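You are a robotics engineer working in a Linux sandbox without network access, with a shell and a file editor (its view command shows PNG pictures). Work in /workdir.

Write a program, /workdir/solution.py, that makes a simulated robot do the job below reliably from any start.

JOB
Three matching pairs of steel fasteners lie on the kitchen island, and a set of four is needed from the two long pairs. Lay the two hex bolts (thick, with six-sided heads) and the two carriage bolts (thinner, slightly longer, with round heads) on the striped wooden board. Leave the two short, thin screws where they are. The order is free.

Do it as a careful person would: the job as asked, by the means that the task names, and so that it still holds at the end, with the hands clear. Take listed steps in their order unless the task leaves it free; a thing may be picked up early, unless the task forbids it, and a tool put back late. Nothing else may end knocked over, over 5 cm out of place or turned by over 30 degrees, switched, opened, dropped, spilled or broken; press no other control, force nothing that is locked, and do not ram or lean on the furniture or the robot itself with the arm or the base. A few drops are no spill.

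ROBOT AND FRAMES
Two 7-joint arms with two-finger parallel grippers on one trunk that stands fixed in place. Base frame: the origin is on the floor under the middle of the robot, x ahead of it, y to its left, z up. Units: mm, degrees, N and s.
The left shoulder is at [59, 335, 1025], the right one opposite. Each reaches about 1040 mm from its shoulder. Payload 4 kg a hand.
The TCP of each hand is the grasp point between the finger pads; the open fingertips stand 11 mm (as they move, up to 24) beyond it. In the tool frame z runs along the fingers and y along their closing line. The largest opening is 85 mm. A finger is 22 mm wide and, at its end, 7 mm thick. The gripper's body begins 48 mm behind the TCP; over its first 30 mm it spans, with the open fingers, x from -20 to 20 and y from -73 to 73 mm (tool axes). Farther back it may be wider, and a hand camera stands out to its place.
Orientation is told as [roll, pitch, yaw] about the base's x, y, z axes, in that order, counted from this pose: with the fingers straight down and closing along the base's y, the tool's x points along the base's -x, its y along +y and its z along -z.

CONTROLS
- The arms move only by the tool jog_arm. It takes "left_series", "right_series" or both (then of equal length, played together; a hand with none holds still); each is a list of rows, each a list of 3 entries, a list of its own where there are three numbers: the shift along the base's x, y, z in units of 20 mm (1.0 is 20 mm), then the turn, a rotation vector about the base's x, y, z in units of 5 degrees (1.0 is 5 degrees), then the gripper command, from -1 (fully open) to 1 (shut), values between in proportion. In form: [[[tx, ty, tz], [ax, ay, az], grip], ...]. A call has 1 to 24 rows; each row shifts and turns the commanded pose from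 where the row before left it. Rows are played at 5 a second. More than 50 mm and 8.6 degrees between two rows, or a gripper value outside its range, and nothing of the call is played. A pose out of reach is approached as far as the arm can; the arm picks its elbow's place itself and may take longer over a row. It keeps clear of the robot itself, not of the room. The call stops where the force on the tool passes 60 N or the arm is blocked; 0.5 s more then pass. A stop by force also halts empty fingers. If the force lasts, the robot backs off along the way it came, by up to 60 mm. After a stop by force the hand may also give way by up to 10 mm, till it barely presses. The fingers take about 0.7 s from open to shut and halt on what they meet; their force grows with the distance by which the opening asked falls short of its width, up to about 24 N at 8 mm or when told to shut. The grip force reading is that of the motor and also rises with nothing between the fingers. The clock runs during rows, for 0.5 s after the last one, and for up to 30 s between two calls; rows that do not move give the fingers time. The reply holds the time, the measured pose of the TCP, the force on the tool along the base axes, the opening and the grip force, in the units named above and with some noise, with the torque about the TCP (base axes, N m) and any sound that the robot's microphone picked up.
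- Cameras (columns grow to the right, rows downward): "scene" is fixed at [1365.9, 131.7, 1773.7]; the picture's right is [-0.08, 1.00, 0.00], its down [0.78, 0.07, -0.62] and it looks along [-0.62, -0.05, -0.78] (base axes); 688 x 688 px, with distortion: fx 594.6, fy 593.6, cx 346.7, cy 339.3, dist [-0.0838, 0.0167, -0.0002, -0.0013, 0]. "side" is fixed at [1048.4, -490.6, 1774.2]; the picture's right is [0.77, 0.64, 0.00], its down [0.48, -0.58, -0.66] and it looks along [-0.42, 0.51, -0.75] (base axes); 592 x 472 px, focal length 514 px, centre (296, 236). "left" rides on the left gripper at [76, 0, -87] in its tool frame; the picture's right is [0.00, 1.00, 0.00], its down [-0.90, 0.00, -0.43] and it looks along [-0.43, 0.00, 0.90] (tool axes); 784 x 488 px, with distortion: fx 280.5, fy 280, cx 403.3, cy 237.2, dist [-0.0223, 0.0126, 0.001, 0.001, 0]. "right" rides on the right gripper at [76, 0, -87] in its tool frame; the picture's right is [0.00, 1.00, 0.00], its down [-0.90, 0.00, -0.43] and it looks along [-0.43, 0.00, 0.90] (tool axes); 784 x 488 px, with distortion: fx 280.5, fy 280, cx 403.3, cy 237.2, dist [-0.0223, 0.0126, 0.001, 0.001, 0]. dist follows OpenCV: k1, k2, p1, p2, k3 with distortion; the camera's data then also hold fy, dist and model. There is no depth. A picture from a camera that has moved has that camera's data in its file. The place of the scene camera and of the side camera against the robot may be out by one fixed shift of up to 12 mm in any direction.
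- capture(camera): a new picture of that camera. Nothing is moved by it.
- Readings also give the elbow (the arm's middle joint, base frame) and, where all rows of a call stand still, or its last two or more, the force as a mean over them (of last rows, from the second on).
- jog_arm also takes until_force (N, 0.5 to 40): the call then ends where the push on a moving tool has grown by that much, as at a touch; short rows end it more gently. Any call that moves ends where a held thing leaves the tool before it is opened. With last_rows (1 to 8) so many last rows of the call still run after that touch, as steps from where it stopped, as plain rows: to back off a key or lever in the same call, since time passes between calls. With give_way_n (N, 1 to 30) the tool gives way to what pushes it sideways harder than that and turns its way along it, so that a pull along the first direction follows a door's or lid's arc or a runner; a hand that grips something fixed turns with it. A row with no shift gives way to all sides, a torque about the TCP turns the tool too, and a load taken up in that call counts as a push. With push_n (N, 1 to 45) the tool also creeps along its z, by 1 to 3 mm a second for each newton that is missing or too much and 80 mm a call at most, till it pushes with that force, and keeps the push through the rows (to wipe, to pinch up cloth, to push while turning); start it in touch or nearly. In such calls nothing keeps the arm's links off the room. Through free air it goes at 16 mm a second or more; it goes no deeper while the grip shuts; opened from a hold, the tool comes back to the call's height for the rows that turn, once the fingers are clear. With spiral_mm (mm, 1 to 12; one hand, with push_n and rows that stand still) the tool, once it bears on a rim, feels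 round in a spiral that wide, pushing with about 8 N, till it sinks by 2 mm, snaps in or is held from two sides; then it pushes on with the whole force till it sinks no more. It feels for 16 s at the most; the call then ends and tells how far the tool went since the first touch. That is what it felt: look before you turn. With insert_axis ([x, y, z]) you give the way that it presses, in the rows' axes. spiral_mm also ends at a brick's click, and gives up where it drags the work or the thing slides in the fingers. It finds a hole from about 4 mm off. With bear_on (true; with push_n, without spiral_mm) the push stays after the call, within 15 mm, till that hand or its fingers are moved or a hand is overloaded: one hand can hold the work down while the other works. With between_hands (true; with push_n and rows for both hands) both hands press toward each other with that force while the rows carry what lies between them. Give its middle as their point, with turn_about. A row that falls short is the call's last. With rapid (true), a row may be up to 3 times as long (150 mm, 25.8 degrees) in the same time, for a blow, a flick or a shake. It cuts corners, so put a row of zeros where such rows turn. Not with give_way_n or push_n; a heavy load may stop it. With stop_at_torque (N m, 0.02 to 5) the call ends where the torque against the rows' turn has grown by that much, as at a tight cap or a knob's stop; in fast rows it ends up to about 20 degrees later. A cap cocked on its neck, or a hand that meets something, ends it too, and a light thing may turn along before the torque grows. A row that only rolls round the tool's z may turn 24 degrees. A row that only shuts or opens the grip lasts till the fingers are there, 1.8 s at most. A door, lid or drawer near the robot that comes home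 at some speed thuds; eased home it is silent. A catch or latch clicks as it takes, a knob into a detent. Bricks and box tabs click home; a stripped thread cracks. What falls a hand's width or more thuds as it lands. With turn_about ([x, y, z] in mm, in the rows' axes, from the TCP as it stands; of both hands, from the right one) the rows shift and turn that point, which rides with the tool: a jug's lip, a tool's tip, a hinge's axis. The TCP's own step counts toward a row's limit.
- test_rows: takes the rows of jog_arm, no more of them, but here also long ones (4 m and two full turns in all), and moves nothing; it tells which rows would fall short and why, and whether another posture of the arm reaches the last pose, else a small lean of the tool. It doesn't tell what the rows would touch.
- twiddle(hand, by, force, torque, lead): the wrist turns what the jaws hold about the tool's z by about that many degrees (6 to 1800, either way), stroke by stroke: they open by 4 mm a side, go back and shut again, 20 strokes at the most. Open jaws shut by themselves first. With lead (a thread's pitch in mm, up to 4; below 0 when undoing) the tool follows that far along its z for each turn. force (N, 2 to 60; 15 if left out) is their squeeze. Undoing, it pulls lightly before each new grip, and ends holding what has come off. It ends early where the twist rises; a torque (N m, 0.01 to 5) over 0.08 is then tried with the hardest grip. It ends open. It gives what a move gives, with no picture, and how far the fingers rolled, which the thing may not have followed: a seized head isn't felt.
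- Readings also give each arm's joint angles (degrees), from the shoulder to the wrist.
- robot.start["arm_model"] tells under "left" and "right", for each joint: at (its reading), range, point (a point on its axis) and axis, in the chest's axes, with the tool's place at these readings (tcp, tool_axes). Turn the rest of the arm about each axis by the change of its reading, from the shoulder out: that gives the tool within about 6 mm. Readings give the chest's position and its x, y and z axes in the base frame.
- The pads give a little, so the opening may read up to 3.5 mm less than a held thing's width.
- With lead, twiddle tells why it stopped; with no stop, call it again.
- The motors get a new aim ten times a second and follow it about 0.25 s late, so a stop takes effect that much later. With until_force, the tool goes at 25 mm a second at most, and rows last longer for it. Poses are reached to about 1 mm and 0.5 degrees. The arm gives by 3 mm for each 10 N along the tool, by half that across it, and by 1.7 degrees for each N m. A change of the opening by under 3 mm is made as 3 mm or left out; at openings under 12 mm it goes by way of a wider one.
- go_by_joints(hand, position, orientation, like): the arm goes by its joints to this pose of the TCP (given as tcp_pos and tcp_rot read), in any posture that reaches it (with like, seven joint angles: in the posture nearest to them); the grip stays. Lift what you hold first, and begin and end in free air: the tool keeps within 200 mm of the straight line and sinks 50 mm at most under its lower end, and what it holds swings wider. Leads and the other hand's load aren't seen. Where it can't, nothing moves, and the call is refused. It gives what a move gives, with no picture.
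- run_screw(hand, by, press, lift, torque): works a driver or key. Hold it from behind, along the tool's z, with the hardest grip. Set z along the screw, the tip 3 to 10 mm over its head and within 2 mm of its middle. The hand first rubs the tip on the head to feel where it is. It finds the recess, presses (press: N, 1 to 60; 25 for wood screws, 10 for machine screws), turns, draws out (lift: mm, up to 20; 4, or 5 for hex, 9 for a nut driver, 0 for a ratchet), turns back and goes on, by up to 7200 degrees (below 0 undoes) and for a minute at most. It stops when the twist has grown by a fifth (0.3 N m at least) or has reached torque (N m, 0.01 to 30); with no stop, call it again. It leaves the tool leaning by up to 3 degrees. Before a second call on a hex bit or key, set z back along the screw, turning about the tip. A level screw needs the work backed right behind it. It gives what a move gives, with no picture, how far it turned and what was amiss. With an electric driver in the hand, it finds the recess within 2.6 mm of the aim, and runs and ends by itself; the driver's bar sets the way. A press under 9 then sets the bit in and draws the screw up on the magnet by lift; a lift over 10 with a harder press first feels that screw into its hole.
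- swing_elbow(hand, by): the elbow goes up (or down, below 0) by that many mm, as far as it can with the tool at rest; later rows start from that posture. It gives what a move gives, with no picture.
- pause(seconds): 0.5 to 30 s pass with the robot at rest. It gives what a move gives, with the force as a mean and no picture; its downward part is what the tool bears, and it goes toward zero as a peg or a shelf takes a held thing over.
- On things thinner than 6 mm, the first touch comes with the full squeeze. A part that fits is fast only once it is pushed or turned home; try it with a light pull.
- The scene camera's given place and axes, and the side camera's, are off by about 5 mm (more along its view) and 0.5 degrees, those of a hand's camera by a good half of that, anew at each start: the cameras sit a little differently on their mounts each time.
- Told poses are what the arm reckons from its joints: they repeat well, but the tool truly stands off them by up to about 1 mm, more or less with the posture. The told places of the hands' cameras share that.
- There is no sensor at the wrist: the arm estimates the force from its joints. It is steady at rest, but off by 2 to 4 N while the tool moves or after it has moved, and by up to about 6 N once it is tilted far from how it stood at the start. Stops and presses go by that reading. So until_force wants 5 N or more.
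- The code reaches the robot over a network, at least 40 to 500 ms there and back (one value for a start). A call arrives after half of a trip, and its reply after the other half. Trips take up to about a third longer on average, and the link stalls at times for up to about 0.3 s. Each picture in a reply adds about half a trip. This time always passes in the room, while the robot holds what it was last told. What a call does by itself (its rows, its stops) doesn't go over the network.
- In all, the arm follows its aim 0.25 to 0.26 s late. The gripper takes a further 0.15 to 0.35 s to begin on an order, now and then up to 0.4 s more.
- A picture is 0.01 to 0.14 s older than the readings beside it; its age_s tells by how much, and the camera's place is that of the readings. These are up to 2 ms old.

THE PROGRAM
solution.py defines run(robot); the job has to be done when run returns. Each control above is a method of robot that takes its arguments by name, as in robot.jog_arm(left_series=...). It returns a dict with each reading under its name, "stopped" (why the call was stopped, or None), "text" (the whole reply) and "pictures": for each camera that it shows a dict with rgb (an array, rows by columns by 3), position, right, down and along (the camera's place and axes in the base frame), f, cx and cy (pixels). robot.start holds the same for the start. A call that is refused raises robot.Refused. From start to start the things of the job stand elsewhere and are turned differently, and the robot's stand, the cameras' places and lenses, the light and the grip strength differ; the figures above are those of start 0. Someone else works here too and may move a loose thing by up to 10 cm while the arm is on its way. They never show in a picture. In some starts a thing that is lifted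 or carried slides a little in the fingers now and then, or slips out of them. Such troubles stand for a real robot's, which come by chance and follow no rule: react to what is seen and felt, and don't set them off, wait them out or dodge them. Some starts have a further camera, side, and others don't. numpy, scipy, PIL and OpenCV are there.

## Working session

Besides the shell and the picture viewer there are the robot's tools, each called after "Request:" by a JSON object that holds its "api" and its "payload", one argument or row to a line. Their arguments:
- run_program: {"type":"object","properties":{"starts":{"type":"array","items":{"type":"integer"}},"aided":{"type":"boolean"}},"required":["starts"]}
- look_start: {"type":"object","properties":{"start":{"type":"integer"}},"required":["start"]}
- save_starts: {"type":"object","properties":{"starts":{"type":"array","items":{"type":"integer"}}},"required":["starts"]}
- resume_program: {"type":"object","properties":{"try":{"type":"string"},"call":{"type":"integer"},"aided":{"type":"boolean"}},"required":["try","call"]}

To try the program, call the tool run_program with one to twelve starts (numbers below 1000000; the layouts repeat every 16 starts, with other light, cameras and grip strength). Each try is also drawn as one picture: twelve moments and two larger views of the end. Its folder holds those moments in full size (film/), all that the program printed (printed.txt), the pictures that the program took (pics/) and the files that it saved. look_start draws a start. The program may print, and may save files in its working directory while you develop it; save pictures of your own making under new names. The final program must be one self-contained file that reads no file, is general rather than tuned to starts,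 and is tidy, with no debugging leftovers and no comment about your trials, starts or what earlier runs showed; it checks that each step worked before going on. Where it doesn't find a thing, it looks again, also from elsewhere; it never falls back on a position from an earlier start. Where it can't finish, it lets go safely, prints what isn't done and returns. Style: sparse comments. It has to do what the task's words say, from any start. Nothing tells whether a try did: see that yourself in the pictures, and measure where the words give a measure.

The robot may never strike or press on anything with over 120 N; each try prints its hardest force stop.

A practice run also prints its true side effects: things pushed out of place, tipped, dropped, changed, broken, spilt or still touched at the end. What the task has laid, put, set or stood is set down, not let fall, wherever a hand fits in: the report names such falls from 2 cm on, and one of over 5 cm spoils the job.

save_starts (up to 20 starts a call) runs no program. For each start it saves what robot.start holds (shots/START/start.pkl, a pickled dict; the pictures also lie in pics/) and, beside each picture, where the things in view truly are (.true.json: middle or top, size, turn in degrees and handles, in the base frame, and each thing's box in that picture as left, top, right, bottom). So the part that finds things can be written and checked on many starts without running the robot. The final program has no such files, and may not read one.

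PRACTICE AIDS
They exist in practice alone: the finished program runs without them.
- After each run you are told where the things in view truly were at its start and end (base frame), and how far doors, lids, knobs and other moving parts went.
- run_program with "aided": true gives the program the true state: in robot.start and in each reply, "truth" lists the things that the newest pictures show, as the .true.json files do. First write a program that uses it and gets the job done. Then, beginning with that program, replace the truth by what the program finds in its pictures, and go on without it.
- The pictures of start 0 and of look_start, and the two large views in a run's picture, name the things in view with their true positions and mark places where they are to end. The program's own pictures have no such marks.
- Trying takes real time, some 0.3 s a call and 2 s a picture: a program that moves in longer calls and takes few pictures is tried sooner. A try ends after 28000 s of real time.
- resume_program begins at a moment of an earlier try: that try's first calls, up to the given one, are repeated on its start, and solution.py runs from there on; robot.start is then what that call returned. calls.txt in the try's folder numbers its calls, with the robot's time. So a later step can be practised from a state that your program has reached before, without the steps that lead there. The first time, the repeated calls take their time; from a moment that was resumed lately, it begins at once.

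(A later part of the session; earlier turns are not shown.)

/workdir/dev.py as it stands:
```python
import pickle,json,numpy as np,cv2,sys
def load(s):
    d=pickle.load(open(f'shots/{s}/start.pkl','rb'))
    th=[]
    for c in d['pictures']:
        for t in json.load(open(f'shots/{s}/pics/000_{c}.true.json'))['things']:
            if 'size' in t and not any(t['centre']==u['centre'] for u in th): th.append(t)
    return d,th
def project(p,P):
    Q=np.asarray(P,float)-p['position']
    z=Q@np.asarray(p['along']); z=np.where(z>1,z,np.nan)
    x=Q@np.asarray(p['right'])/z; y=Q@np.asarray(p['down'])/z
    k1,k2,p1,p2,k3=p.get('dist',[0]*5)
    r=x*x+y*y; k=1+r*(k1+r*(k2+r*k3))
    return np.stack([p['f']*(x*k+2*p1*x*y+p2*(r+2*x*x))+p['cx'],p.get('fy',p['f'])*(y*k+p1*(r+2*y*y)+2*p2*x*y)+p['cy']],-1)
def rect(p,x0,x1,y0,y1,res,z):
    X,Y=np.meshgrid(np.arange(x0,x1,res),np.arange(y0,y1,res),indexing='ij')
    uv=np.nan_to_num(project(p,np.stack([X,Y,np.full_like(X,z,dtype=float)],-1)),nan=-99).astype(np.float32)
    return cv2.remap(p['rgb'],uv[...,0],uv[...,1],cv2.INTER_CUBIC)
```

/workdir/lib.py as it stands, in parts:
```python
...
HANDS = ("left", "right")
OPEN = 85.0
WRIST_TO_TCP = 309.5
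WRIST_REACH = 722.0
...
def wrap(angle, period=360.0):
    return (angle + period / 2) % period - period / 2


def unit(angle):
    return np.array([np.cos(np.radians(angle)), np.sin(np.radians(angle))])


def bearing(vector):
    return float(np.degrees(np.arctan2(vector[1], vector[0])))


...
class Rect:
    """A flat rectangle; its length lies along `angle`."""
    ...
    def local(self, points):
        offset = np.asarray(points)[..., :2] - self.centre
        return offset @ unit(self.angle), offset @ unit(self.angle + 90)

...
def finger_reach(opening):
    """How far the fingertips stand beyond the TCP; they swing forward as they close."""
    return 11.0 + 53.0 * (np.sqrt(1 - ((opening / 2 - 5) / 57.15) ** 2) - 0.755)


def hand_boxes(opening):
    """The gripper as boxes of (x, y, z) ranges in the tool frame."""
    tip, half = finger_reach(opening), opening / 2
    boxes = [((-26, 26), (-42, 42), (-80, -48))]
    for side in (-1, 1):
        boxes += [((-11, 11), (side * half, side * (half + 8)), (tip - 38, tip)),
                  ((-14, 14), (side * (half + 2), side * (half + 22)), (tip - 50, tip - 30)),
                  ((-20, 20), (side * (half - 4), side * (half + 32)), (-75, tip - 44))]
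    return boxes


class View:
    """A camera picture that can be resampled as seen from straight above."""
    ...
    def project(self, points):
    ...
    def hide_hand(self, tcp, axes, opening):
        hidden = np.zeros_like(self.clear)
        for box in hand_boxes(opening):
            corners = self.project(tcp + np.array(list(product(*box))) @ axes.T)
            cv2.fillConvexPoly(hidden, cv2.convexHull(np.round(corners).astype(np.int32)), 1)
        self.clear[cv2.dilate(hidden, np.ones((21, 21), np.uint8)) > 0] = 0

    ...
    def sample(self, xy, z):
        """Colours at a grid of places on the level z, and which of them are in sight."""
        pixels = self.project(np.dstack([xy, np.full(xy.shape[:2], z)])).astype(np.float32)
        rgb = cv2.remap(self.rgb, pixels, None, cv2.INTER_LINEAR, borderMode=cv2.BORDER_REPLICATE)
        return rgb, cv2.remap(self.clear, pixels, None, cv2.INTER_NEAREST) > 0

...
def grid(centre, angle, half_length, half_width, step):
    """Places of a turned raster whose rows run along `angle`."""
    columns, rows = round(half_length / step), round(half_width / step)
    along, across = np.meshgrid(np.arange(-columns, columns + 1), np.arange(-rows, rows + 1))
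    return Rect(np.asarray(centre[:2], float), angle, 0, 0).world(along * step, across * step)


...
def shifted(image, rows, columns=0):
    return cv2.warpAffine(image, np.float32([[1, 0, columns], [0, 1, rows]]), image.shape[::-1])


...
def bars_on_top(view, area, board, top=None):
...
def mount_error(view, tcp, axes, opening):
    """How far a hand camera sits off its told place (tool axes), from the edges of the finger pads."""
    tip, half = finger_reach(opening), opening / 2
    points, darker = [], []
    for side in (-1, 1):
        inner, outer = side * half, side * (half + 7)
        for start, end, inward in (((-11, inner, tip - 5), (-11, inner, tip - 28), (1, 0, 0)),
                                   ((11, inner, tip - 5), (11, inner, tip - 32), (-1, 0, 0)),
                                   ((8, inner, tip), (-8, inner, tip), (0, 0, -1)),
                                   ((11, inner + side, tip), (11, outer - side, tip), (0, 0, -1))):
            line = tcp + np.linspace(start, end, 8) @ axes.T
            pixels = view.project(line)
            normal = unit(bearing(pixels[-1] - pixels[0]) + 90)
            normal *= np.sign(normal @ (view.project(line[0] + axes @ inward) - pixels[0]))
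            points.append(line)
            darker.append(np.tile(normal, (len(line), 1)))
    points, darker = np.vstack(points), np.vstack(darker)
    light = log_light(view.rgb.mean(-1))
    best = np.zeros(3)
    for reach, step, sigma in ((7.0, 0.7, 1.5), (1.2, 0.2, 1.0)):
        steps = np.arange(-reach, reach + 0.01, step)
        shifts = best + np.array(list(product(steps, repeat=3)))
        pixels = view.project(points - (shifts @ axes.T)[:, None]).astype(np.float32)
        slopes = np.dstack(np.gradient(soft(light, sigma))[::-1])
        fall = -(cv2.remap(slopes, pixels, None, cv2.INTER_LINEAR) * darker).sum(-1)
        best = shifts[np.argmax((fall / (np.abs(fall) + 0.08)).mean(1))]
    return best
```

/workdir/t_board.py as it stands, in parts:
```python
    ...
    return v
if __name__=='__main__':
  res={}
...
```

View /workdir/m0.png

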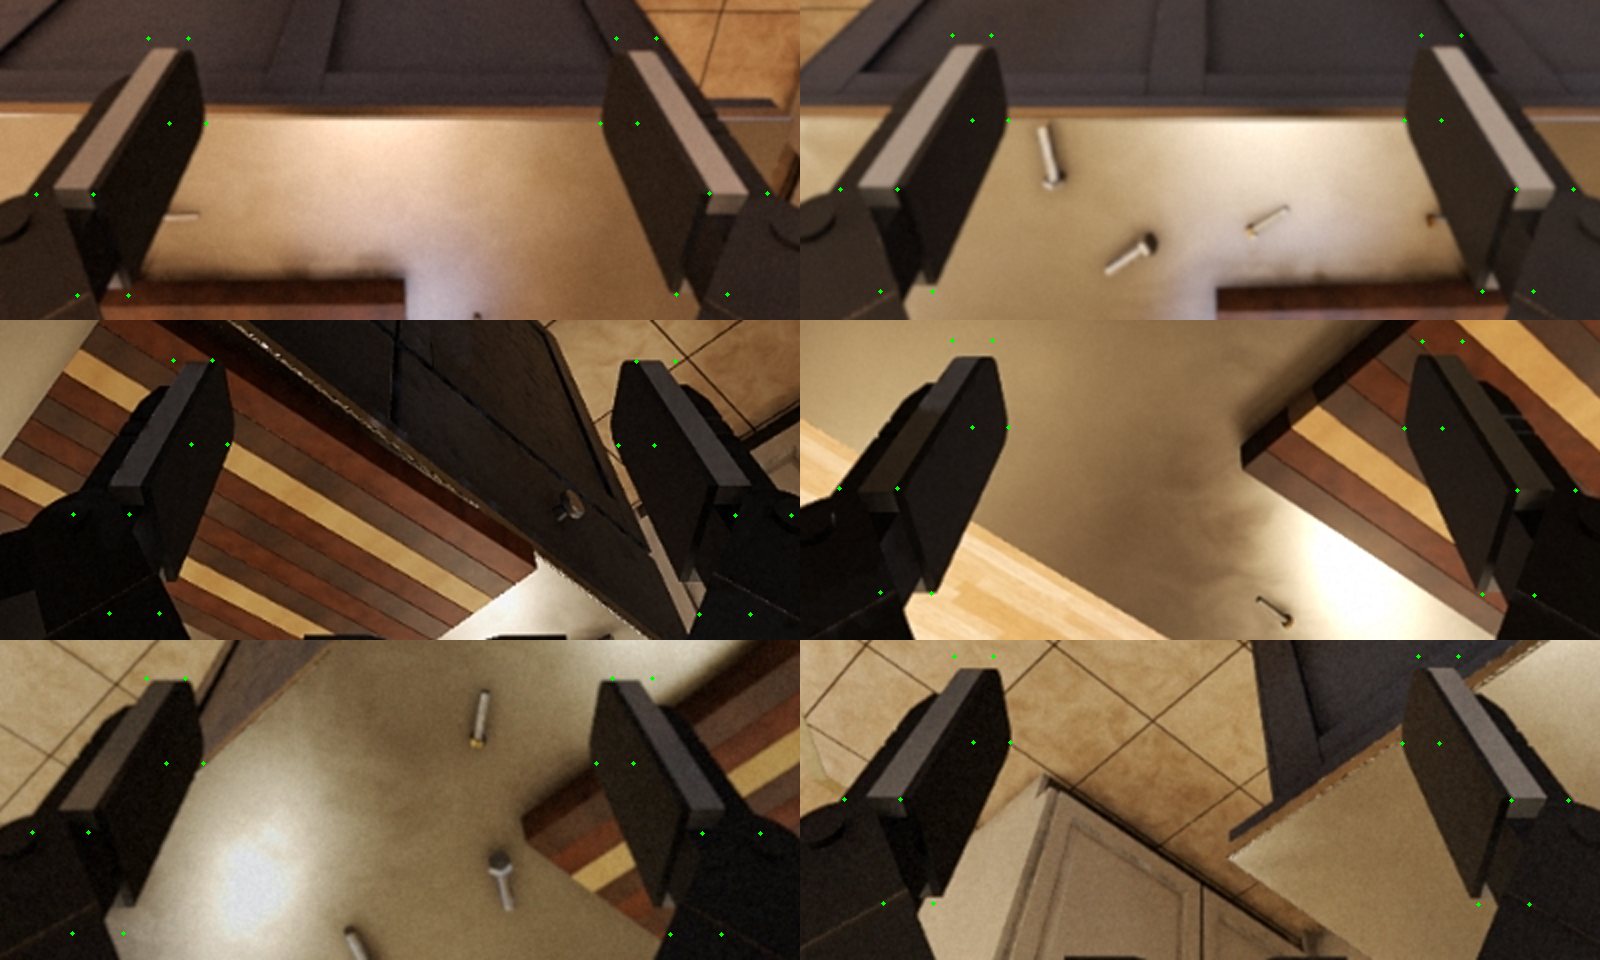

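```bash
cd /workdir; python3 - <<'E'
from dev import load
from lib import *
R0=np.diag([-1.,1,-1]); ims=[]; cp=[]
for s in range(32):
    d,_=load(s)
    for h in ('left','right'):
        p=d['pictures'][h]; ims.append(p['rgb']); tcp=np.array(d[h+'_tcp_pos']); R=Rotation.from_euler('xyz',d[h+'_tcp_rot'],degrees=True).as_matrix()@R0
        cp.append(np.r_[(p['position']-tcp)@R,p['along']@R,p['right']@R,p['cx'],p['cy'],p['dist'][0],d[h+'_gripper_width']])
cp=np.array(cp); np.set_printoptions(suppress=True,precision=3); print(cp.mean(0),cp.std(0))
def g(im): return np.log(im.mean(-1).astype(np.float32)+20)
def e(im):
    a=cv2.GaussianBlur(g(im),(0,0),1); return np.minimum(np.hypot(cv2.Sobel(a,-1,1,0),cv2.Sobel(a,-1,0,1)),1)
E=[e(i) for i in ims]; outs=[]
cam=dict(p); cam['position']=cp.mean(0)[:3]; al=cp.mean(0)[3:6]; ri=cp.mean(0)[6:9]; cam['along']=al; cam['right']=ri; cam['down']=np.cross(al,ri); v=View(cam)
for x0,side in ((215,-1),(495,1)):
    ref=E[28]
    for it in range(3):
        sh=[]
        for a in E:
            r=cv2.matchTemplate(a[255:400,x0-20:x0+115],ref[275:380,x0:x0+95],cv2.TM_CCOEFF_NORMED); y,x=np.unravel_index(r.argmax(),r.shape); sh.append([x-20,y-20])
        sh=np.array(sh,float); sh-=sh.mean(0)
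        ref=np.mean([shifted(a,-s[1],-s[0]) for a,s in zip(E,sh)],0)
    m=np.mean([shifted(g(a),-s[1],-s[0]) for a,s in zip(ims,sh)],0)
    # resample on the pad's inner face (x,z) and on its top strip (y,z)
    Z,X=np.meshgrid(np.arange(-35,20,.1),np.arange(-18,18,.1))
    q=v.project(np.dstack([X,np.full_like(X,side*42.65),Z])).astype(np.float32); A=cv2.remap(m,q,None,cv2.INTER_CUBIC)
    Z2,Y=np.meshgrid(np.arange(-35,20,.1),np.arange(36,56,.1))
    q=v.project(np.dstack([np.full_like(Y,11),side*Y,Z2])).astype(np.float32); B=cv2.remap(m,q,None,cv2.INTER_CUBIC)
    def pk(prof,c,lo,hi):
        gr=np.abs(np.gradient(prof)); k=(c>lo)&(c<hi); return round(c[k][gr[k].argmax()],1)
    zs=Z[0];xs=X[:,0];ys=Y[:,0]
    print('far edge x',[pk(A[:,int((z+35)*10)],xs,-15,-5) for z in (-20,-10,0,4,7)],'near x',[pk(A[:,int((z+35)*10)],xs,6,14) for z in (-20,-10,0,4)],'tip z',[pk(A[int((x+18)*10)],zs,3,16) for x in (-8,-5,0,5,8)])
    print('strip y',[(pk(B[:,int((z+35)*10)],ys,39,45),pk(B[:,int((z+35)*10)],ys,46,54)) for z in (-22,-10,0)],'z',[(pk(B[int((y-36)*10)],zs,3,16),pk(B[int((y-36)*10)],zs,-32,-20)) for y in (44,46,48)])
    outs.append(np.vstack([A,B]))
o=np.hstack(outs); cv2.imwrite('m0.png',(o-o.min())/(np.ptp(o))*255)
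E
```

```text
[ 76.231  -0.064 -86.542  -0.43    0.      0.903   0.      1.     -0.
 403.3   237.2    -0.022  85.159] [0.424 0.38  0.359 0.001 0.001 0.    0.001 0.    0.001 0.    0.    0.
 0.096]
far edge x [np.float64(-8.7), np.float64(-8.8), np.float64(-9.0), np.float64(-9.5), np.float64(-7.1)] near x [np.float64(12.3), np.float64(13.9), np.float64(13.9), np.float64(13.5)] tip z [np.float64(9.4), np.float64(9.5), np.float64(9.2), np.float64(9.0), np.float64(9.0)]
strip y [(np.float64(44.9), np.float64(53.8)), (np.float64(44.9), np.float64(50.3)), (np.float64(44.9), np.float64(50.6))] z [(np.float64(8.3), np.float64(-28.5)), (np.float64(7.7), np.float64(-28.3)), (np.float64(7.6), np.float64(-25.2))]
far edge x [np.float64(-11.0), np.float64(-11.3), np.float64(-11.1), np.float64(-11.1), np.float64(-11.6)] near x [np.float64(13.2), np.float64(13.2), np.float64(13.1), np.float64(13.0)] tip z [np.float64(11.0), np.float64(10.9), np.float64(10.6), np.float64(11.7), np.float64(10.5)]
strip y [(np.float64(44.2), np.float64(49.5)), (np.float64(44.1), np.float64(49.4)), (np.float64(44.1), np.float64(49.4))] z [(np.float64(6.9), np.float64(-29.6)), (np.float64(8.3), np.float64(-25.9)), (np.float64(8.4), np.float64(-25.9))][ WARN:0@2.211] global loadsave.cpp:1063 imwrite_ Unsupported depth image for selected encoder is fallbacked to CV_8U.
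```

View /workdir/m0.png

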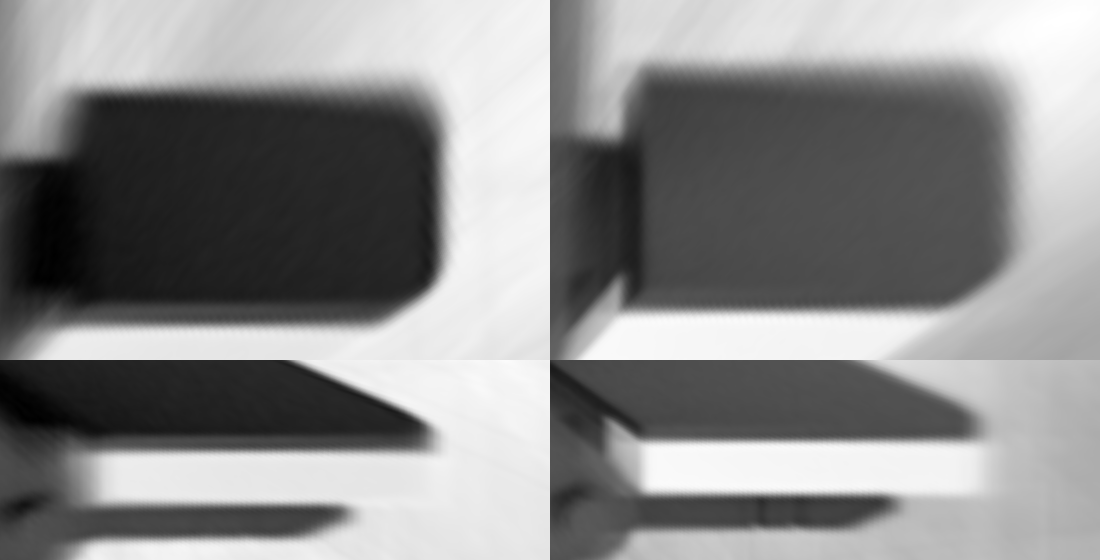

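```bash
cd /workdir; python3 - <<'E'
s=open('src/d_cal.py').read()
a=s.index("    tip, half"); b=s.index("            line = tcp")
s=s[:a]+'''    tip, half = finger_reach(opening) - 1, opening / 2
    points, darker = [], []
    for side in (-1, 1):
        face, inner, outer = side * half, side * (half + 1.9), side * (half + 7.2)
        for start, end, inward in (((-10, face, tip - 6), (-10, face, tip - 30), (1, 0, 0)),
                                   ((6, face, tip), (-7, face, tip), (0, 0, -1)),
                                   ((11, inner, tip - 6), (11, inner, tip - 32), (-1, 0, 0)),
                                   ((11, outer, tip - 12), (11, outer, tip - 32), (0, side, 0)),
                                   ((11, inner + side, tip - 36), (11, outer - side, tip - 36), (0, 0, -1))):
'''+s[b:]
open('src/d_cal.py','w').write(s)
E
cat > src/e_arm.py <<'E'
# ---------------------------------------------------------------- arms

@dataclass
class Pose:
    """A TCP pose with a level closing line; the fingers lean by `tilt` toward `heading`, the camera's side."""
    point: np.ndarray
    heading: float
    tilt: float

    @property
    def axes(self):
        (c, s), (cos, sin) = unit(self.heading), unit(self.tilt)
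        return np.array([[c * cos, s, c * sin], [s * cos, -c, s * sin], [sin, 0, -cos]])

    @property
    def wrist(self):
        return self.point - WRIST_TO_TCP * self.axes[:, 2]

    def raised(self, by):
        return Pose(self.point + (0, 0, by), self.heading, self.tilt)


class Arm:
    def __init__(self, robot, hand):
        self.robot, self.hand = robot, hand
        self.reply = robot.start
        self.opening = OPEN
        self.mount_errors = []
        chest = np.array(robot.start["chest axes"], float).T
        shoulder = robot.start["arm_model"][hand]["point"][1]
        self.shoulder = np.array(robot.start["chest position"]) + chest @ shoulder
        self.home = Pose(np.array([380.0, np.sign(self.shoulder[1]) * 400.0, 1170.0]), 0.0, 0.0)
        self.aim_point, self.aim_axes = self.point, self.axes

    @property
    def point(self):
        return np.array(self.reply[self.hand + "_tcp_pos"], float)

    @property
    def axes(self):
        turn = Rotation.from_euler("xyz", self.reply[self.hand + "_tcp_rot"], degrees=True)
        return turn.as_matrix() @ np.diag([-1.0, 1.0, -1.0])

    @property
    def width(self):
        return float(self.reply[self.hand + "_gripper_width"])

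    @property
    def pose(self):
        axes = self.aim_axes
        return Pose(self.aim_point, bearing([-axes[1, 1], axes[0, 1]]), bearing([-axes[2, 2], axes[2, 0]]))

    def limbs(self):
        wrist = self.point - WRIST_TO_TCP * self.axes[:, 2]
        return [self.shoulder, np.array(self.reply[self.hand + "_elbow"]), wrist, self.point - 30 * self.axes[:, 2]]

    def outward(self, point):
        return bearing(point[:2] - self.shoulder[:2])

    def twist(self, pose):
        """The heading counted from the arm's own direction; the last joint follows it."""
        return wrap(pose.heading - self.outward(pose.point))

    def stretch(self, pose):
        return float(np.linalg.norm(pose.wrist - self.shoulder))

    def within_reach(self, pose):
        """The pose, drawn level toward the shoulder as far as the arm's length demands."""
        wrist = pose.wrist - self.shoulder
        excess = np.hypot(*wrist[:2]) - np.sqrt(max((WRIST_REACH + 4) ** 2 - wrist[2] ** 2, 0))
        return Pose(pose.point - max(excess, 0) * np.append(unit(bearing(wrist)), 0), pose.heading, pose.tilt)

    def play(self, rows, **options):
        """Run rows of (shift, turn); gives the reason if they were stopped."""
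        grip = float(np.clip(1 - 2 * self.opening / OPEN, -1, 1))
        series = [[(np.array(shift) / 20).tolist(), (np.array(turn) / 5).tolist(), grip] for shift, turn in rows]
        for first in range(0, len(series), 24):
            self.reply = self.robot.jog_arm(**{self.hand + "_series": series[first:first + 24]}, **options)
            if self.reply["stopped"]:
                self.aim_point, self.aim_axes = self.point, self.axes
                return self.reply["stopped"]
        return None

    def rest(self, rows=1):
        return self.play([((0, 0, 0), (0, 0, 0))] * rows)

    def follow(self, poses, **options):
        rows = []
        for pose in poses:
            turn = Rotation.from_matrix(pose.axes @ self.aim_axes.T).as_rotvec(degrees=True)
            rows.append((pose.point - self.aim_point, turn))
            self.aim_point, self.aim_axes = pose.point, pose.axes
        stopped = self.play(rows, **options)
        if not stopped and np.linalg.norm(self.point - self.aim_point) > 2:
            stopped = self.rest(2)
            self.aim_point, self.aim_axes = self.point, self.axes
        return stopped

    def path(self, goal, stride=40.0, height=None):
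        """Poses along a line, eased at both ends; height(pose) may lift the ones between."""
        start = self.pose
        turn = (self.twist(goal) - self.twist(start)
                + wrap(self.outward(goal.point) - self.outward(start.point)))

        def between(part):
            pose = self.within_reach(Pose(start.point + part * (goal.point - start.point),
                                          start.heading + part * turn, start.tilt + part * (goal.tilt - start.tilt)))
            if height is not None and part < 1:
                pose = self.within_reach(pose.raised(max(height(pose) - pose.point[2], 0)))
            return pose

        count = 2 + int(max(np.linalg.norm(goal.point - start.point) / stride,
                            np.hypot(turn, goal.tilt - start.tilt) / 7.5))
        while True:
            pace = np.minimum(np.minimum(np.arange(count) + 0.6, np.arange(count)[::-1] + 0.4), 2)
            poses = [between(part) for part in np.cumsum(pace) / pace.sum()]
            points = np.array([start.point] + [pose.point for pose in poses])
            if (np.linalg.norm(np.diff(points, axis=0), axis=1).max() <= min(1.2 * stride, 48)
                    and np.hypot(turn, goal.tilt - start.tilt) * pace.max() / pace.sum() <= 7.8):
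                return poses
            count += 1

    def move(self, goal, stride=40.0, height=None, **options):
        return self.follow(self.path(goal, stride, height), **options)

    def set_opening(self, opening):
        self.opening = opening
        return self.rest()

    def unfold(self):
        """Take the working posture, elbow up and camera outward, by the joints."""
        self.reply = self.robot.go_by_joints(hand=self.hand, position=self.home.point.tolist(),
                                             orientation=[0, 0, 180], like=[0, 5, 0, 80, 0, 90, 0])
        self.aim_point, self.aim_axes = self.point, self.axes

    def view(self):
        """A picture of the hand's camera, corrected for its mount, without the fingers."""
        view = View(self.robot.capture(camera=self.hand)["pictures"][self.hand])
        if self.width > OPEN - 2:
            self.mount_errors.append(mount_error(view, self.point, self.axes, self.width))
        if self.mount_errors:
            view.position += self.axes @ np.median(self.mount_errors, axis=0)
        view.hide_hand(self.point, self.axes, self.width)
        return view


E
cat src/a_head.py src/b_view.py src/c_fast.py src/d_cal.py src/e_arm.py > lib.py
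cat lib.py - > solution.py <<'E'
import pickle
def run(robot):
    arms={h:Arm(robot,h) for h in HANDS}; data=[]; rng=np.random.default_rng(int(robot.start['left_tcp_pos'][0]*10))
    def things(r): t=r['truth']; return [x for x in (t['things'] if isinstance(t,dict) else t) if 'size' in x]
    for a in arms.values(): a.unfold()
    T=things(robot.start)
    for c in ('scene','side'):
        r=robot.capture(camera=c); T+=[x for x in things(r) if not any(np.linalg.norm(np.array(x['centre'])-y['centre'])<5 for y in T)]
    T=[t for t in T if 'board' not in t['name']]
    for h,a in arms.items():
      for t in T:
        c=np.array(t['centre'])
        if min(HANDS,key=lambda k:np.linalg.norm(arms[k].shoulder-c))!=h: continue
        for z,mode in ((1080,0),(985,1),(950,2)):
            if mode==0: hd,tl=a.outward(c),20
            elif mode==1:
                hd=min([t['yaw']+90*k for k in range(4)],key=lambda x:abs(wrap(x-a.outward(c)))+rng.uniform(0,40)); tl=rng.choice([0,0,10,25])
                while a.stretch(Pose(np.r_[c[:2],955],hd,tl))>722 and tl<55: tl+=5
            g=Pose(np.r_[c[:2]-unit(hd)*(15*np.sin(np.radians(tl))),z],hd,tl); c0=a.reply['clock']
            st=a.move(g); g=a.within_reach(g); e=a.point-g.point
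            r=robot.capture(camera=h)
            print(t['name'][0],mode,st,round(tl),round(a.twist(g)),round(a.stretch(g)),np.round(e,1),a.reply[h+'_joint angles'],round(a.reply['clock']-c0,1))
            data.append(dict(mode=mode,hand=h,pic=r['pictures'][h],truth=things(r),tcp=a.point,axes=a.axes,width=a.width,target=t))
        a.move(a.pose.raised(70))
      a.move(a.home)
    pickle.dump(data,open('data.pkl','wb'))
E
python3 - <<'E'
from dev import load
from lib import *
R0=np.diag([-1.,1,-1]); out=[]
for s in range(32):
    d,_=load(s)
    for h in ('left','right'):
        v=View(d['pictures'][h]); tcp=np.array(d[h+'_tcp_pos']); R=Rotation.from_euler('xyz',d[h+'_tcp_rot'],degrees=True).as_matrix()@R0
        out.append(mount_error(v,tcp,R,d[h+'_gripper_width']))
out=np.array(out); print(out.mean(0),np.median(out,0),out.std(0),out.min(0),out.max(0))
E
cat >> /tmp/x <<'E'
E
sed -i 's/^    pickle.dump(data,open(.data.pkl.,.wb.))/&\n    print("\\n"*3000)/' solution.py
```

```text
[-0.084375   0.4984375  0.134375 ] [-0.2  0.7 -0.2] [1.93150029 1.78776154 2.9915098 ] [-4.4 -4.  -5.6] [4.5 3.7 6.8]
```

Request:
{"api": "run_program", "payload": {
  "starts": [0,13,14,7],
  "aided": true
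}}

```text
start 0: the program ran to its end; ended at 69 s after 48 calls; force stops 0; side effects: none; picture: runs/004_start0/film.png
truly, at the start (base frame, mm): hex bolt middle [658.0, -320.0, 909.0], turned 94.0 degrees; striped board middle [941.0, 0.0, 912.0], turned 2.0 degrees; hex bolt middle [773.0, -266.0, 909.0], turned -132.0 degrees; carriage bolt middle [739.0, 431.0, 907.0], turned -103.0 degrees; carriage bolt middle [890.0, 251.0, 907.0], turned 91.0 degrees; machine screw middle [732.0, -152.0, 905.0], turned 40.0 degrees; machine screw middle [731.0, -2.0, 905.0], turned 0.0 degrees
truly, at the end (base frame, mm): hex bolt middle [658.0, -320.0, 909.0], turned 94.0 degrees; striped board middle [941.0, 0.0, 912.0], turned 2.0 degrees; hex bolt middle [773.0, -266.0, 909.0], turned -132.0 degrees; carriage bolt middle [739.0, 431.0, 907.0], turned -103.0 degrees; carriage bolt middle [890.0, 251.0, 907.0], turned 91.0 degrees
truly, parts that move: island right drawer slides from 0 (shut) to 280 (open) mm: 0 at the start, 0 to 0 on the way, 0 at the end; island left drawer slides from 0 (shut) to 280 (open) mm: 0 at the start, 0 to 0 on the way, 0 at the end

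start 13: the program ran to its end; ended at 63 s after 34 calls; force stops 0; side effects: none; picture: runs/004_start13/film.png
truly, at the start (base frame, mm): hex bolt middle [862.0, 405.0, 909.0], turned 36.0 degrees; striped board middle [692.0, 118.0, 912.0], turned 139.0 degrees; hex bolt middle [920.0, 436.0, 909.0], turned -26.0 degrees; carriage bolt middle [466.0, -222.0, 907.0], turned 140.0 degrees; carriage bolt middle [470.0, -314.0, 907.0], turned 31.0 degrees; island right drawer middle [560.0, -41.0, 767.0], slid to 0.0 (shut 0.0, open 280.0)
truly, at the end (base frame, mm): hex bolt middle [796.0, 340.0, 909.0], turned 9.0 degrees; striped board middle [692.0, 118.0, 912.0], turned 139.0 degrees; hex bolt middle [920.0, 436.0, 909.0], turned -26.0 degrees; carriage bolt middle [466.0, -222.0, 907.0], turned 140.0 degrees; carriage bolt middle [470.0, -314.0, 907.0], turned 31.0 degrees
truly, parts that move: island right drawer slides from 0 (shut) to 280 (open) mm: 0 at the start, 0 to 0 on the way, 0 at the end; island left drawer slides from 0 (shut) to 280 (open) mm: 0 at the start, 0 to 0 on the way, 0 at the end

start 14: the program ran to its end; ended at 67 s after 48 calls; force stops 0; side effects: none; picture: runs/004_start14/film.png
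truly, at the start (base frame, mm): hex bolt middle [585.0, 448.0, 909.0], turned -77.0 degrees; striped board middle [469.0, 677.0, 912.0], turned 47.0 degrees; hex bolt middle [672.0, 335.0, 909.0], turned 109.0 degrees; carriage bolt middle [26.0, 799.0, 907.0], turned -80.0 degrees; carriage bolt middle [279.0, 1017.0, 907.0], turned -48.0 degrees; machine screw middle [322.0, 527.0, 905.0], turned 45.0 degrees; machine screw middle [428.0, 422.0, 905.0], turned 85.0 degrees
truly, at the end (base frame, mm): hex bolt middle [585.0, 448.0, 909.0], turned -77.0 degrees; striped board middle [469.0, 677.0, 912.0], turned 47.0 degrees; hex bolt middle [672.0, 335.0, 909.0], turned 109.0 degrees; carriage bolt middle [26.0, 799.0, 907.0], turned -80.0 degrees; carriage bolt middle [279.0, 1017.0, 907.0], turned -48.0 degrees; machine screw middle [428.0, 422.0, 905.0], turned 85.0 degrees; machine screw middle [322.0, 527.0, 905.0], turned 45.0 degrees
truly, parts that move: island right drawer slides from 0 (shut) to 280 (open) mm: 0 at the start, 0 to 0 on the way, 0 at the end

start 7: the program ran to its end; ended at 76 s after 41 calls; force stops 0; side effects: none; picture: runs/004_start7/film.png
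truly, at the start (base frame, mm): hex bolt middle [897.0, -197.0, 909.0], turned -34.0 degrees; striped board middle [806.0, 47.0, 912.0], turned -178.0 degrees; hex bolt middle [680.0, -280.0, 909.0], turned 61.0 degrees; carriage bolt middle [593.0, 394.0, 907.0], turned 162.0 degrees; carriage bolt middle [662.0, 392.0, 907.0], turned 6.0 degrees; machine screw middle [589.0, 98.0, 905.0], turned 0.0 degrees
truly, at the end (base frame, mm): hex bolt middle [897.0, -197.0, 909.0], turned -34.0 degrees; striped board middle [806.0, 47.0, 912.0], turned -178.0 degrees; hex bolt middle [680.0, -280.0, 909.0], turned 61.0 degrees; carriage bolt middle [593.0, 394.0, 907.0], turned 162.0 degrees; carriage bolt middle [662.0, 392.0, 907.0], turned 6.0 degrees
truly, parts that move: island right drawer slides from 0 (shut) to 280 (open) mm: 0 at the start, 0 to 0 on the way, 0 at the end; island left drawer slides from 0 (shut) to 280 (open) mm: 0 at the start, 0 to 0 on the way, 0 at the end
```

```bash
cd /workdir; for s in 0 13 14; do grep . runs/004_start$s/printed.txt | cut -c1-120; done; head -8 runs/004_start13/calls.txt
```

```text
c 0 None 20 0 672 [ 0.1  0.1 -0.4] [-9.9, 38.6, -2.6, 48.3, 1.4, 73.2, 0.0] 11.0
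c 1 None 10 -21 688 [-0.5  0.5  0.4] [-13.2, 49.8, -7.7, 41.7, 1.8, 79.4, 21.7] 2.2
c 2 None 10 -21 675 [0.  0.3 0.1] [-13.4, 50.5, -7.7, 46.9, 1.9, 73.6, 21.7] 1.4
c 0 None 20 0 726 [-0.3 -0.1  0. ] [4.6, 52.7, -3.7, 20.6, 3.2, 86.5, 0.2] 2.2
c 1 None 30 7 712 [-0.3  0.6 -0.1] [6.6, 57.9, -0.7, 31.4, 4.9, 60.6, -8.7] 2.1
c 2 None 30 7 702 [-0.1  0.6  0.2] [6.6, 58.3, -0.5, 37.0, 5.1, 54.7, -9.3] 1.3
h 0 None 20 0 599 [ 0.  -0.3  0.3] [-4.1, 25.1, -7.6, 71.5, 3.7, 63.8, -1.8] 22.4
h 1 None 25 3 522 [ 0.4 -0.6  0.3] [-5.6, 25.8, -8.2, 90.6, 4.0, 39.1, 0.3] 1.7
h 2 None 25 3 507 [ 0.7 -0.8  0.4] [-5.4, 27.9, -7.8, 94.4, 4.4, 32.7, -0.1] 1.3
h 0 None 20 0 699 [ 0.2 -0.2 -0.2] [2.9, 44.3, -6.4, 37.8, 5.2, 77.8, -1.8] 1.8
h 1 None 10 43 726 [ 0.4 -0.2  0.2] [-0.6, 60.4, -14.5, 20.2, 5.6, 92.5, 42.9] 2.5
h 2 None 10 43 716 [-0.6 -0.8 -0.2] [-1.5, 59.8, -14.6, 28.2, 5.6, 85.3, 42.8] 1.5
m 0 None 20 0 682 [ 0.3 -0.7 -0.1] [11.8, 40.3, -7.3, 45.5, 5.4, 74.3, -2.0] 2.1
m 1 None 5 25 725 [-0.2 -0.2 -0.4] [11.7, 58.5, -10.6, 23.5, 7.1, 93.6, 23.6] 2.1
m 2 None 5 25 712 [-0.4 -0.4  0.4] [11.1, 57.7, -10.7, 31.4, 7.1, 86.4, 23.0] 1.4
m 0 None 20 0 726 [ 0.1 -0.4  0.3] [24.4, 52.2, -7.7, 21.9, 6.7, 85.9, -1.1] 1.9
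m 1 None 15 -26 725 [-0.2 -0.5  0.1] [29.1, 58.9, -0.6, 23.5, 8.2, 84.4, -29.3] 2.3
m 2 None 15 -26 713 [-0.4 -0.9 -0.5] [28.3, 58.3, -3.7, 31.5, 11.1, 77.4, -31.2] 1.3
h 0 None 20 0 726 [-0.5 -0.4  0.5] [-6.3, 53.0, -4.8, 19.9, 4.1, 87.4, -0.2] 12.7
h 1 None 30 31 713 [-0.2 -0.8  0.3] [3.8, 57.9, 8.9, 31.1, 10.7, 67.2, -38.6] 3.0
h 2 None 30 31 702 [-0.3 -0.1 -0.7] [4.3, 58.2, 9.2, 37.1, 11.1, 61.1, -40.2] 2.0
h 0 None 20 0 726 [-0.4 -0.4  0.9] [-8.0, 52.1, -3.4, 21.7, 2.5, 86.0, 0.3] 2.1
h 1 None 45 -33 711 [-0.4  0.6  0.8] [-23.4, 63.8, -25.4, 30.8, -8.9, 53.6, 47.7] 3.4
h 2 None 45 -33 703 [-0.6  0.4  0. ] [-24.3, 64.9, -26.1, 35.4, -9.3, 48.5, 49.8] 2.0
c 0 None 20 0 464 [ 0.2  0.8 -0.2] [4.6, 0.9, -9.9, 103.0, -0.3, 56.2, 1.3] 28.4
c 1 None 0 34 500 [ 0.3  0.1 -0.4] [5.5, 19.3, -12.3, 95.4, 4.2, 65.8, 31.2] 3.2
c 2 None 0 34 482 [ 0.5  0.1 -0.4] [5.8, 21.5, -12.0, 99.2, 4.9, 59.8, 30.5] 2.0
c 0 None 20 0 457 [ 0.4 -0.4  0.6] [-3.0, -0.6, -4.2, 104.2, -1.2, 56.6, 2.6] 2.7
c 1 None 0 28 491 [-0.4 -0.2  0.4] [-2.4, 17.6, -5.7, 97.1, 1.8, 65.5, 27.3] 3.0
c 2 None 0 28 472 [ 0.2 -0.4 -0.1] [-2.2, 20.0, -5.6, 101.0, 2.1, 59.3, 26.9] 2.0
h 0 None 20 0 554 [ 0.1 -0.1 -0.9] [-8.2, 16.4, 6.4, 84.2, -2.7, 59.8, 2.8] 9.6
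h 1 None 0 1 607 [-0.4  0.3 -0.8] [-9.3, 33.6, 6.4, 71.4, -3.7, 75.1, 2.9] 2.0
h 2 None 0 1 592 [-0.7  0.3  0.5] [-9.3, 35.2, 6.3, 75.1, -3.8, 70.0, 3.1] 1.3
h 0 None 20 0 613 [-0.3 -0.5 -0.5] [1.1, 26.6, 2.6, 69.0, -1.2, 64.6, 1.1] 2.0
h 1 None 0 19 674 [-0.4 -0.2  0.4] [2.0, 45.1, 6.5, 49.8, -4.5, 85.3, -15.5] 2.2
h 2 None 0 19 661 [-0.3  0.2 -0.3] [2.1, 46.0, 6.3, 54.7, -4.5, 79.5, -15.3] 1.4
c 0 None 20 0 498 [-1.3  0.2  0.1] [-49.9, 9.0, 53.1, 97.2, -11.9, 57.9, 12.9] 5.0
c 1 None 0 7 541 [-0.9  0.8  0.2] [-63.5, 29.8, 49.1, 87.4, -23.2, 73.1, 15.8] 2.0
c 2 None 0 7 525 [-0.3  0.6  0.4] [-64.1, 31.9, 47.7, 91.2, -25.0, 68.0, 17.3] 1.5
c 0 None 20 0 702 [-0.2  0.2  0.3] [-61.3, 47.0, 38.2, 36.5, -31.4, 82.1, 11.8] 2.9
c 1 None 10 -30 724 [-0.3  0.2  0.3] [-69.7, 59.8, 29.7, 21.8, -31.9, 92.9, 38.3] 2.4
c 2 None 10 -30 712 [-1.   0.5  0.8] [-67.5, 59.3, 31.9, 30.6, -33.6, 86.3, 41.5] 1.3
m 0 None 20 0 411 [-1.3 -0.3  0.2] [-18.6, -13.6, 14.1, 114.8, 5.5, 58.4, -5.5] 3.6
m 1 None 25 9 311 [-0.5 -0.1  0.4] [-23.0, -9.7, 7.0, 133.2, 14.1, 33.0, -24.7] 1.7
m 2 None 25 9 285 [-0.7  0.3  0.4] [-24.2, -5.4, 6.6, 138.0, 16.7, 24.0, -27.6] 1.4
m 0 None 20 0 441 [-0.1 -0.1  0.4] [-8.9, -5.3, 4.9, 108.6, 0.6, 56.7, 0.1] 2.1
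m 1 None 25 -19 353 [-0.8  0.6  0.5] [-9.9, -1.1, 14.7, 125.9, -21.0, 34.9, 45.0] 2.0
m 2 None 25 -19 330 [-0.8  0.5  0.5] [-10.5, 2.8, 14.9, 130.3, -28.8, 28.0, 53.9] 1.4
1 7.4 s go_by_joints
2 15.1 s go_by_joints
3 15.5 s capture
4 16.2 s capture
5 20.1 s jog_arm
6 20.6 s capture
7 23.1 s jog_arm
8 23.5 s capture
```

Request:
{"api": "run_program", "payload": {
  "starts": [17,19,20,21,22,24],
  "aided": true
}}

```text
start 17: the program ran to its end; ended at 60 s after 41 calls; force stops 0; side effects: none; picture: runs/005_start17/film.png
truly, at the start (base frame, mm): hex bolt middle [725.0, -239.0, 909.0], turned -5.0 degrees; striped board middle [836.0, 52.0, 912.0], turned -172.0 degrees; hex bolt middle [883.0, -370.0, 909.0], turned 113.0 degrees; carriage bolt middle [568.0, 409.0, 907.0], turned 4.0 degrees; carriage bolt middle [781.0, 419.0, 907.0], turned -5.0 degrees; machine screw middle [615.0, 48.0, 905.0], turned 0.0 degrees
truly, at the end (base frame, mm): hex bolt middle [725.0, -239.0, 909.0], turned -5.0 degrees; striped board middle [836.0, 52.0, 912.0], turned -172.0 degrees; hex bolt middle [883.0, -370.0, 909.0], turned 113.0 degrees; carriage bolt middle [568.0, 409.0, 907.0], turned 4.0 degrees; carriage bolt middle [781.0, 419.0, 907.0], turned -5.0 degrees
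truly, parts that move: island right drawer slides from 0 (shut) to 280 (open) mm: 0 at the start, 0 to 0 on the way, 0 at the end; island left drawer slides from 0 (shut) to 280 (open) mm: 0 at the start, 0 to 0 on the way, 0 at the end

start 19: the program ran to its end; ended at 84 s after 49 calls; force stops 0; side effects: none; picture: runs/005_start19/film.png
truly, at the start (base frame, mm): hex bolt middle [833.0, -370.0, 909.0], turned 124.0 degrees; striped board middle [859.0, 7.0, 912.0], turned 175.0 degrees; hex bolt middle [791.0, -451.0, 909.0], turned -79.0 degrees; carriage bolt middle [615.0, 252.0, 907.0], turned -145.0 degrees; carriage bolt middle [790.0, 364.0, 907.0], turned 141.0 degrees; machine screw middle [600.0, 12.0, 905.0], turned 0.0 degrees; machine screw middle [601.0, -138.0, 905.0], turned 40.0 degrees
truly, at the end (base frame, mm): hex bolt middle [833.0, -370.0, 909.0], turned 124.0 degrees; striped board middle [859.0, 7.0, 912.0], turned 175.0 degrees; hex bolt middle [791.0, -451.0, 909.0], turned -79.0 degrees; carriage bolt middle [696.0, 276.0, 907.0], turned -115.0 degrees; carriage bolt middle [790.0, 364.0, 907.0], turned 141.0 degrees; machine screw middle [601.0, -138.0, 905.0], turned 40.0 degrees
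truly, parts that move: island right drawer slides from 0 (shut) to 280 (open) mm: 0 at the start, 0 to 0 on the way, 0 at the end; island left drawer slides from 0 (shut) to 280 (open) mm: 0 at the start, 0 to 0 on the way, 0 at the end

start 20: the program ran to its end; ended at 70 s after 48 calls; force stops 0; side effects: none; picture: runs/005_start20/film.png
truly, at the start (base frame, mm): hex bolt middle [689.0, -408.0, 909.0], turned -125.0 degrees; striped board middle [803.0, -40.0, 912.0], turned 13.0 degrees; hex bolt middle [831.0, -379.0, 909.0], turned 93.0 degrees; carriage bolt middle [542.0, 459.0, 907.0], turned 81.0 degrees; carriage bolt middle [866.0, 395.0, 907.0], turned 78.0 degrees; machine screw middle [600.0, 33.0, 905.0], turned 0.0 degrees; machine screw middle [601.0, -117.0, 905.0], turned 40.0 degrees
truly, at the end (base frame, mm): hex bolt middle [689.0, -408.0, 909.0], turned -125.0 degrees; striped board middle [803.0, -40.0, 912.0], turned 13.0 degrees; hex bolt middle [831.0, -379.0, 909.0], turned 93.0 degrees; carriage bolt middle [573.0, 400.0, 907.0], turned 115.0 degrees; carriage bolt middle [866.0, 395.0, 907.0], turned 78.0 degrees; machine screw middle [601.0, -117.0, 905.0], turned 40.0 degrees
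truly, parts that move: island right drawer slides from 0 (shut) to 280 (open) mm: 0 at the start, 0 to 0 on the way, 0 at the end; island left drawer slides from 0 (shut) to 280 (open) mm: 0 at the start, 0 to 0 on the way, 0 at the end

start 21: the program ran to its end; ended at 63 s after 48 calls; force stops 0; side effects: none; picture: runs/005_start21/film.png
truly, at the start (base frame, mm): hex bolt middle [513.0, -265.0, 909.0], turned 168.0 degrees; striped board middle [777.0, 30.0, 912.0], turned -90.0 degrees; hex bolt middle [746.0, -395.0, 909.0], turned 106.0 degrees; carriage bolt middle [780.0, 225.0, 907.0], turned 147.0 degrees; carriage bolt middle [727.0, 374.0, 907.0], turned -63.0 degrees; machine screw middle [557.0, -202.0, 905.0], turned 40.0 degrees; machine screw middle [556.0, -52.0, 905.0], turned 0.0 degrees
truly, at the end (base frame, mm): hex bolt middle [513.0, -265.0, 909.0], turned 168.0 degrees; striped board middle [777.0, 30.0, 912.0], turned -90.0 degrees; hex bolt middle [746.0, -395.0, 909.0], turned 106.0 degrees; carriage bolt middle [792.0, 275.0, 907.0], turned 140.0 degrees; carriage bolt middle [727.0, 374.0, 907.0], turned -63.0 degrees; machine screw middle [557.0, -202.0, 905.0], turned 40.0 degrees
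truly, parts that move: island right drawer slides from 0 (shut) to 280 (open) mm: 0 at the start, 0 to 0 on the way, 0 at the end; island left drawer slides from 0 (shut) to 280 (open) mm: 0 at the start, 0 to 0 on the way, 0 at the end

start 22: the program ran to its end; ended at 71 s after 48 calls; force stops 0; side effects: none; picture: runs/005_start22/film.png
truly, at the start (base frame, mm): hex bolt middle [700.0, -511.0, 909.0], turned 1.0 degrees; striped board middle [810.0, 2.0, 912.0], turned 2.0 degrees; hex bolt middle [629.0, -322.0, 909.0], turned -34.0 degrees; carriage bolt middle [630.0, 92.0, 907.0], turned 42.0 degrees; carriage bolt middle [879.0, 290.0, 907.0], turned -171.0 degrees; machine screw middle [600.0, 0.0, 905.0], turned 0.0 degrees; machine screw middle [601.0, -150.0, 905.0], turned 40.0 degrees
truly, at the end (base frame, mm): hex bolt middle [700.0, -511.0, 909.0], turned 1.0 degrees; striped board middle [810.0, 2.0, 912.0], turned 2.0 degrees; hex bolt middle [629.0, -322.0, 909.0], turned -34.0 degrees; carriage bolt middle [630.0, 92.0, 907.0], turned 42.0 degrees; carriage bolt middle [879.0, 290.0, 907.0], turned -171.0 degrees; machine screw middle [601.0, -150.0, 905.0], turned 40.0 degrees
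truly, parts that move: island right drawer slides from 0 (shut) to 280 (open) mm: 0 at the start, 0 to 0 on the way, 0 at the end; island left drawer slides from 0 (shut) to 280 (open) mm: 0 at the start, 0 to 0 on the way, 0 at the end

start 24: the program ran to its end; ended at 65 s after 48 calls; force stops 0; side effects: none; picture: runs/005_start24/film.png
truly, at the start (base frame, mm): hex bolt middle [640.0, -374.0, 909.0], turned 27.0 degrees; striped board middle [824.0, -51.0, 912.0], turned 95.0 degrees; hex bolt middle [633.0, -238.0, 909.0], turned 161.0 degrees; carriage bolt middle [559.0, 281.0, 907.0], turned -141.0 degrees; carriage bolt middle [883.0, 258.0, 907.0], turned 10.0 degrees; machine screw middle [591.0, -2.0, 905.0], turned 0.0 degrees; machine screw middle [592.0, -152.0, 905.0], turned 40.0 degrees
truly, at the end (base frame, mm): hex bolt middle [640.0, -374.0, 909.0], turned 27.0 degrees; striped board middle [824.0, -51.0, 912.0], turned 95.0 degrees; hex bolt middle [633.0, -238.0, 909.0], turned 161.0 degrees; carriage bolt middle [559.0, 281.0, 907.0], turned -141.0 degrees; carriage bolt middle [883.0, 258.0, 907.0], turned 10.0 degrees; machine screw middle [592.0, -152.0, 905.0], turned 40.0 degrees
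truly, parts that move: island right drawer slides from 0 (shut) to 280 (open) mm: 0 at the start, 0 to 0 on the way, 0 at the end; island left drawer slides from 0 (shut) to 280 (open) mm: 0 at the start, 0 to 0 on the way, 0 at the end
```

```bash
cd /workdir; cat > t_hand.py <<'E'
from lib import *
import lib,pickle,time,sys,glob
np.set_printoptions(suppress=True,precision=1)
def views(pat='runs/00[45]_*/data.pkl'):
    for f in sorted(glob.glob(pat)):
        D=pickle.load(open(f,'rb')); me={h:[] for h in HANDS}
        for d in D:
            if 'mount' not in d: d['mount']=mount_error(View(d['pic']),d['tcp'],d['axes'],d['width'])
            me[d['hand']].append(d['mount'])
        B=[t for d in D for t in d['truth'] if 'board' in t['name']][0]; board=Rect(np.array(B['centre'][:2]),B['yaw']+90,380,250)
        for i,d in enumerate(D):
            v=View(d['pic']); v.position+=d['axes']@np.median(me[d['hand']],0); v.hide_hand(d['tcp'],d['axes'],d['width'])
            fs=[t for t in d['truth'] if 'board' not in t['name']]
            if not fs: continue
            t=min(fs,key=lambda t:np.linalg.norm(np.array(t['centre'])-d['target']['centre']))
            if np.linalg.norm(np.array(t['centre'])-d['target']['centre'])>1: continue
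            yield f[5:-9],i,d,v,board,t
if __name__=='__main__':
    rows=[];tiles=[]
    for f,i,d,v,board,t in views():
        c=np.array(t['centre'][:2]); bars=bars_on_top(v,Rect(c,0,110,110),board)
        bars=[b for b in bars if np.linalg.norm(b.centre-c)<25]
        T=Rect(c,t['yaw']+90,t['size'][1],0); im=v.sample(grid(c,T.angle,45,14,0.5),906.5)[0].astype(np.uint8)
        if not bars: print('miss',f,i,d['mode'],t['name']); tiles.append((99,im)); continue
        b=bars[0]; al,ac=T.local(b.centre)
        rows.append(('hcm'.index(t['name'][0]),d['mode'],al,ac,wrap(b.angle-T.angle,180),b.length-T.length,b.width,b.score))
        for e in (-1,1): x=int(90+2*(al+e*b.length/2)); im[:6,min(x,180)]=(0,255,0)
        cv2.putText(im,f'{f[9:]}/{i}',(60,55),0,.33,(255,255,0)); tiles.append((max(abs(al),abs(b.length-T.length)/2),im))
    R=np.array(rows)
    for k in range(3):
        for m in range(3):
            r=R[(R[:,0]==k)&(R[:,1]==m)][:,2:]; print('hcm'[k],m,len(r),'mean',r.mean(0),'min',r.min(0),'max',r.max(0))
    tiles=[t[1] for t in sorted(tiles,key=lambda t:-t[0])[:30]]
    cv2.imwrite('m0.png',cv2.resize(np.vstack([np.hstack(tiles[i:i+5]) for i in range(0,30,5)])[:,:,::-1],None,fx=1.8,fy=1.8,interpolation=cv2.INTER_CUBIC))
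E
python3 t_hand.py
```

```text
h 0 20 mean [ 0.5  0.   0.1 -0.2  9.5 12.1] min [-1.1 -2.1 -1.5 -1.9  7.7  7.9] max [ 2.2  1.9  2.   1.1 10.6 17.2]
h 1 20 mean [-0.  -0.1 -0.1  0.7  8.9 12.6] min [-2.3 -4.5 -3.  -1.4  4.8  5.9] max [ 1.8  4.6  2.   5.1 11.1 19.2]
h 2 19 mean [-0.2 -0.3 -0.1  1.3  8.6 10.8] min [-3.3 -5.3 -3.5 -1.9  4.5  5.8] max [ 1.8  4.2  2.5  6.6 11.3 16.8]
c 0 20 mean [ 1.4 -0.3  0.2 -3.   8.2 13.1] min [-0.3 -2.1 -0.5 -6.4  6.8  8.9] max [ 3.8  2.3  1.  -1.4 10.1 17.9]
c 1 19 mean [ 1.3 -0.3  0.  -2.5  7.8 14.3] min [-0.2 -2.3 -1.5 -5.9  6.5  8.9] max [ 3.   1.3  1.5  0.1  9.3 22. ]
c 2 17 mean [ 1.5 -0.4 -0.1 -2.4  7.7 13. ] min [-0.2 -3.3 -2.  -5.4  6.   8.4] max [ 3.5  1.5  2.   2.1  9.2 21. ]
m 0 16 mean [ 0.5 -0.6 -0.5 -0.7  6.8 13. ] min [-0.9 -2.3 -1.5 -1.9  5.9  9.2] max [ 1.6  0.7  0.5  0.1  7.8 18.4]
m 1 16 mean [ 0.3 -1.  -0.7 -0.6  6.6 12.8] min [-2.  -2.9 -1.5 -1.9  5.9  8.7] max [ 0.9  1.5  0.5  1.1  7.3 19.2]
m 2 16 mean [ 0.3 -1.2 -1.2 -0.8  6.6 11.4] min [-0.7 -3.8 -2.5 -2.9  5.4  8.1] max [ 0.9  2.   0.5  0.1  9.1 19.1]
```

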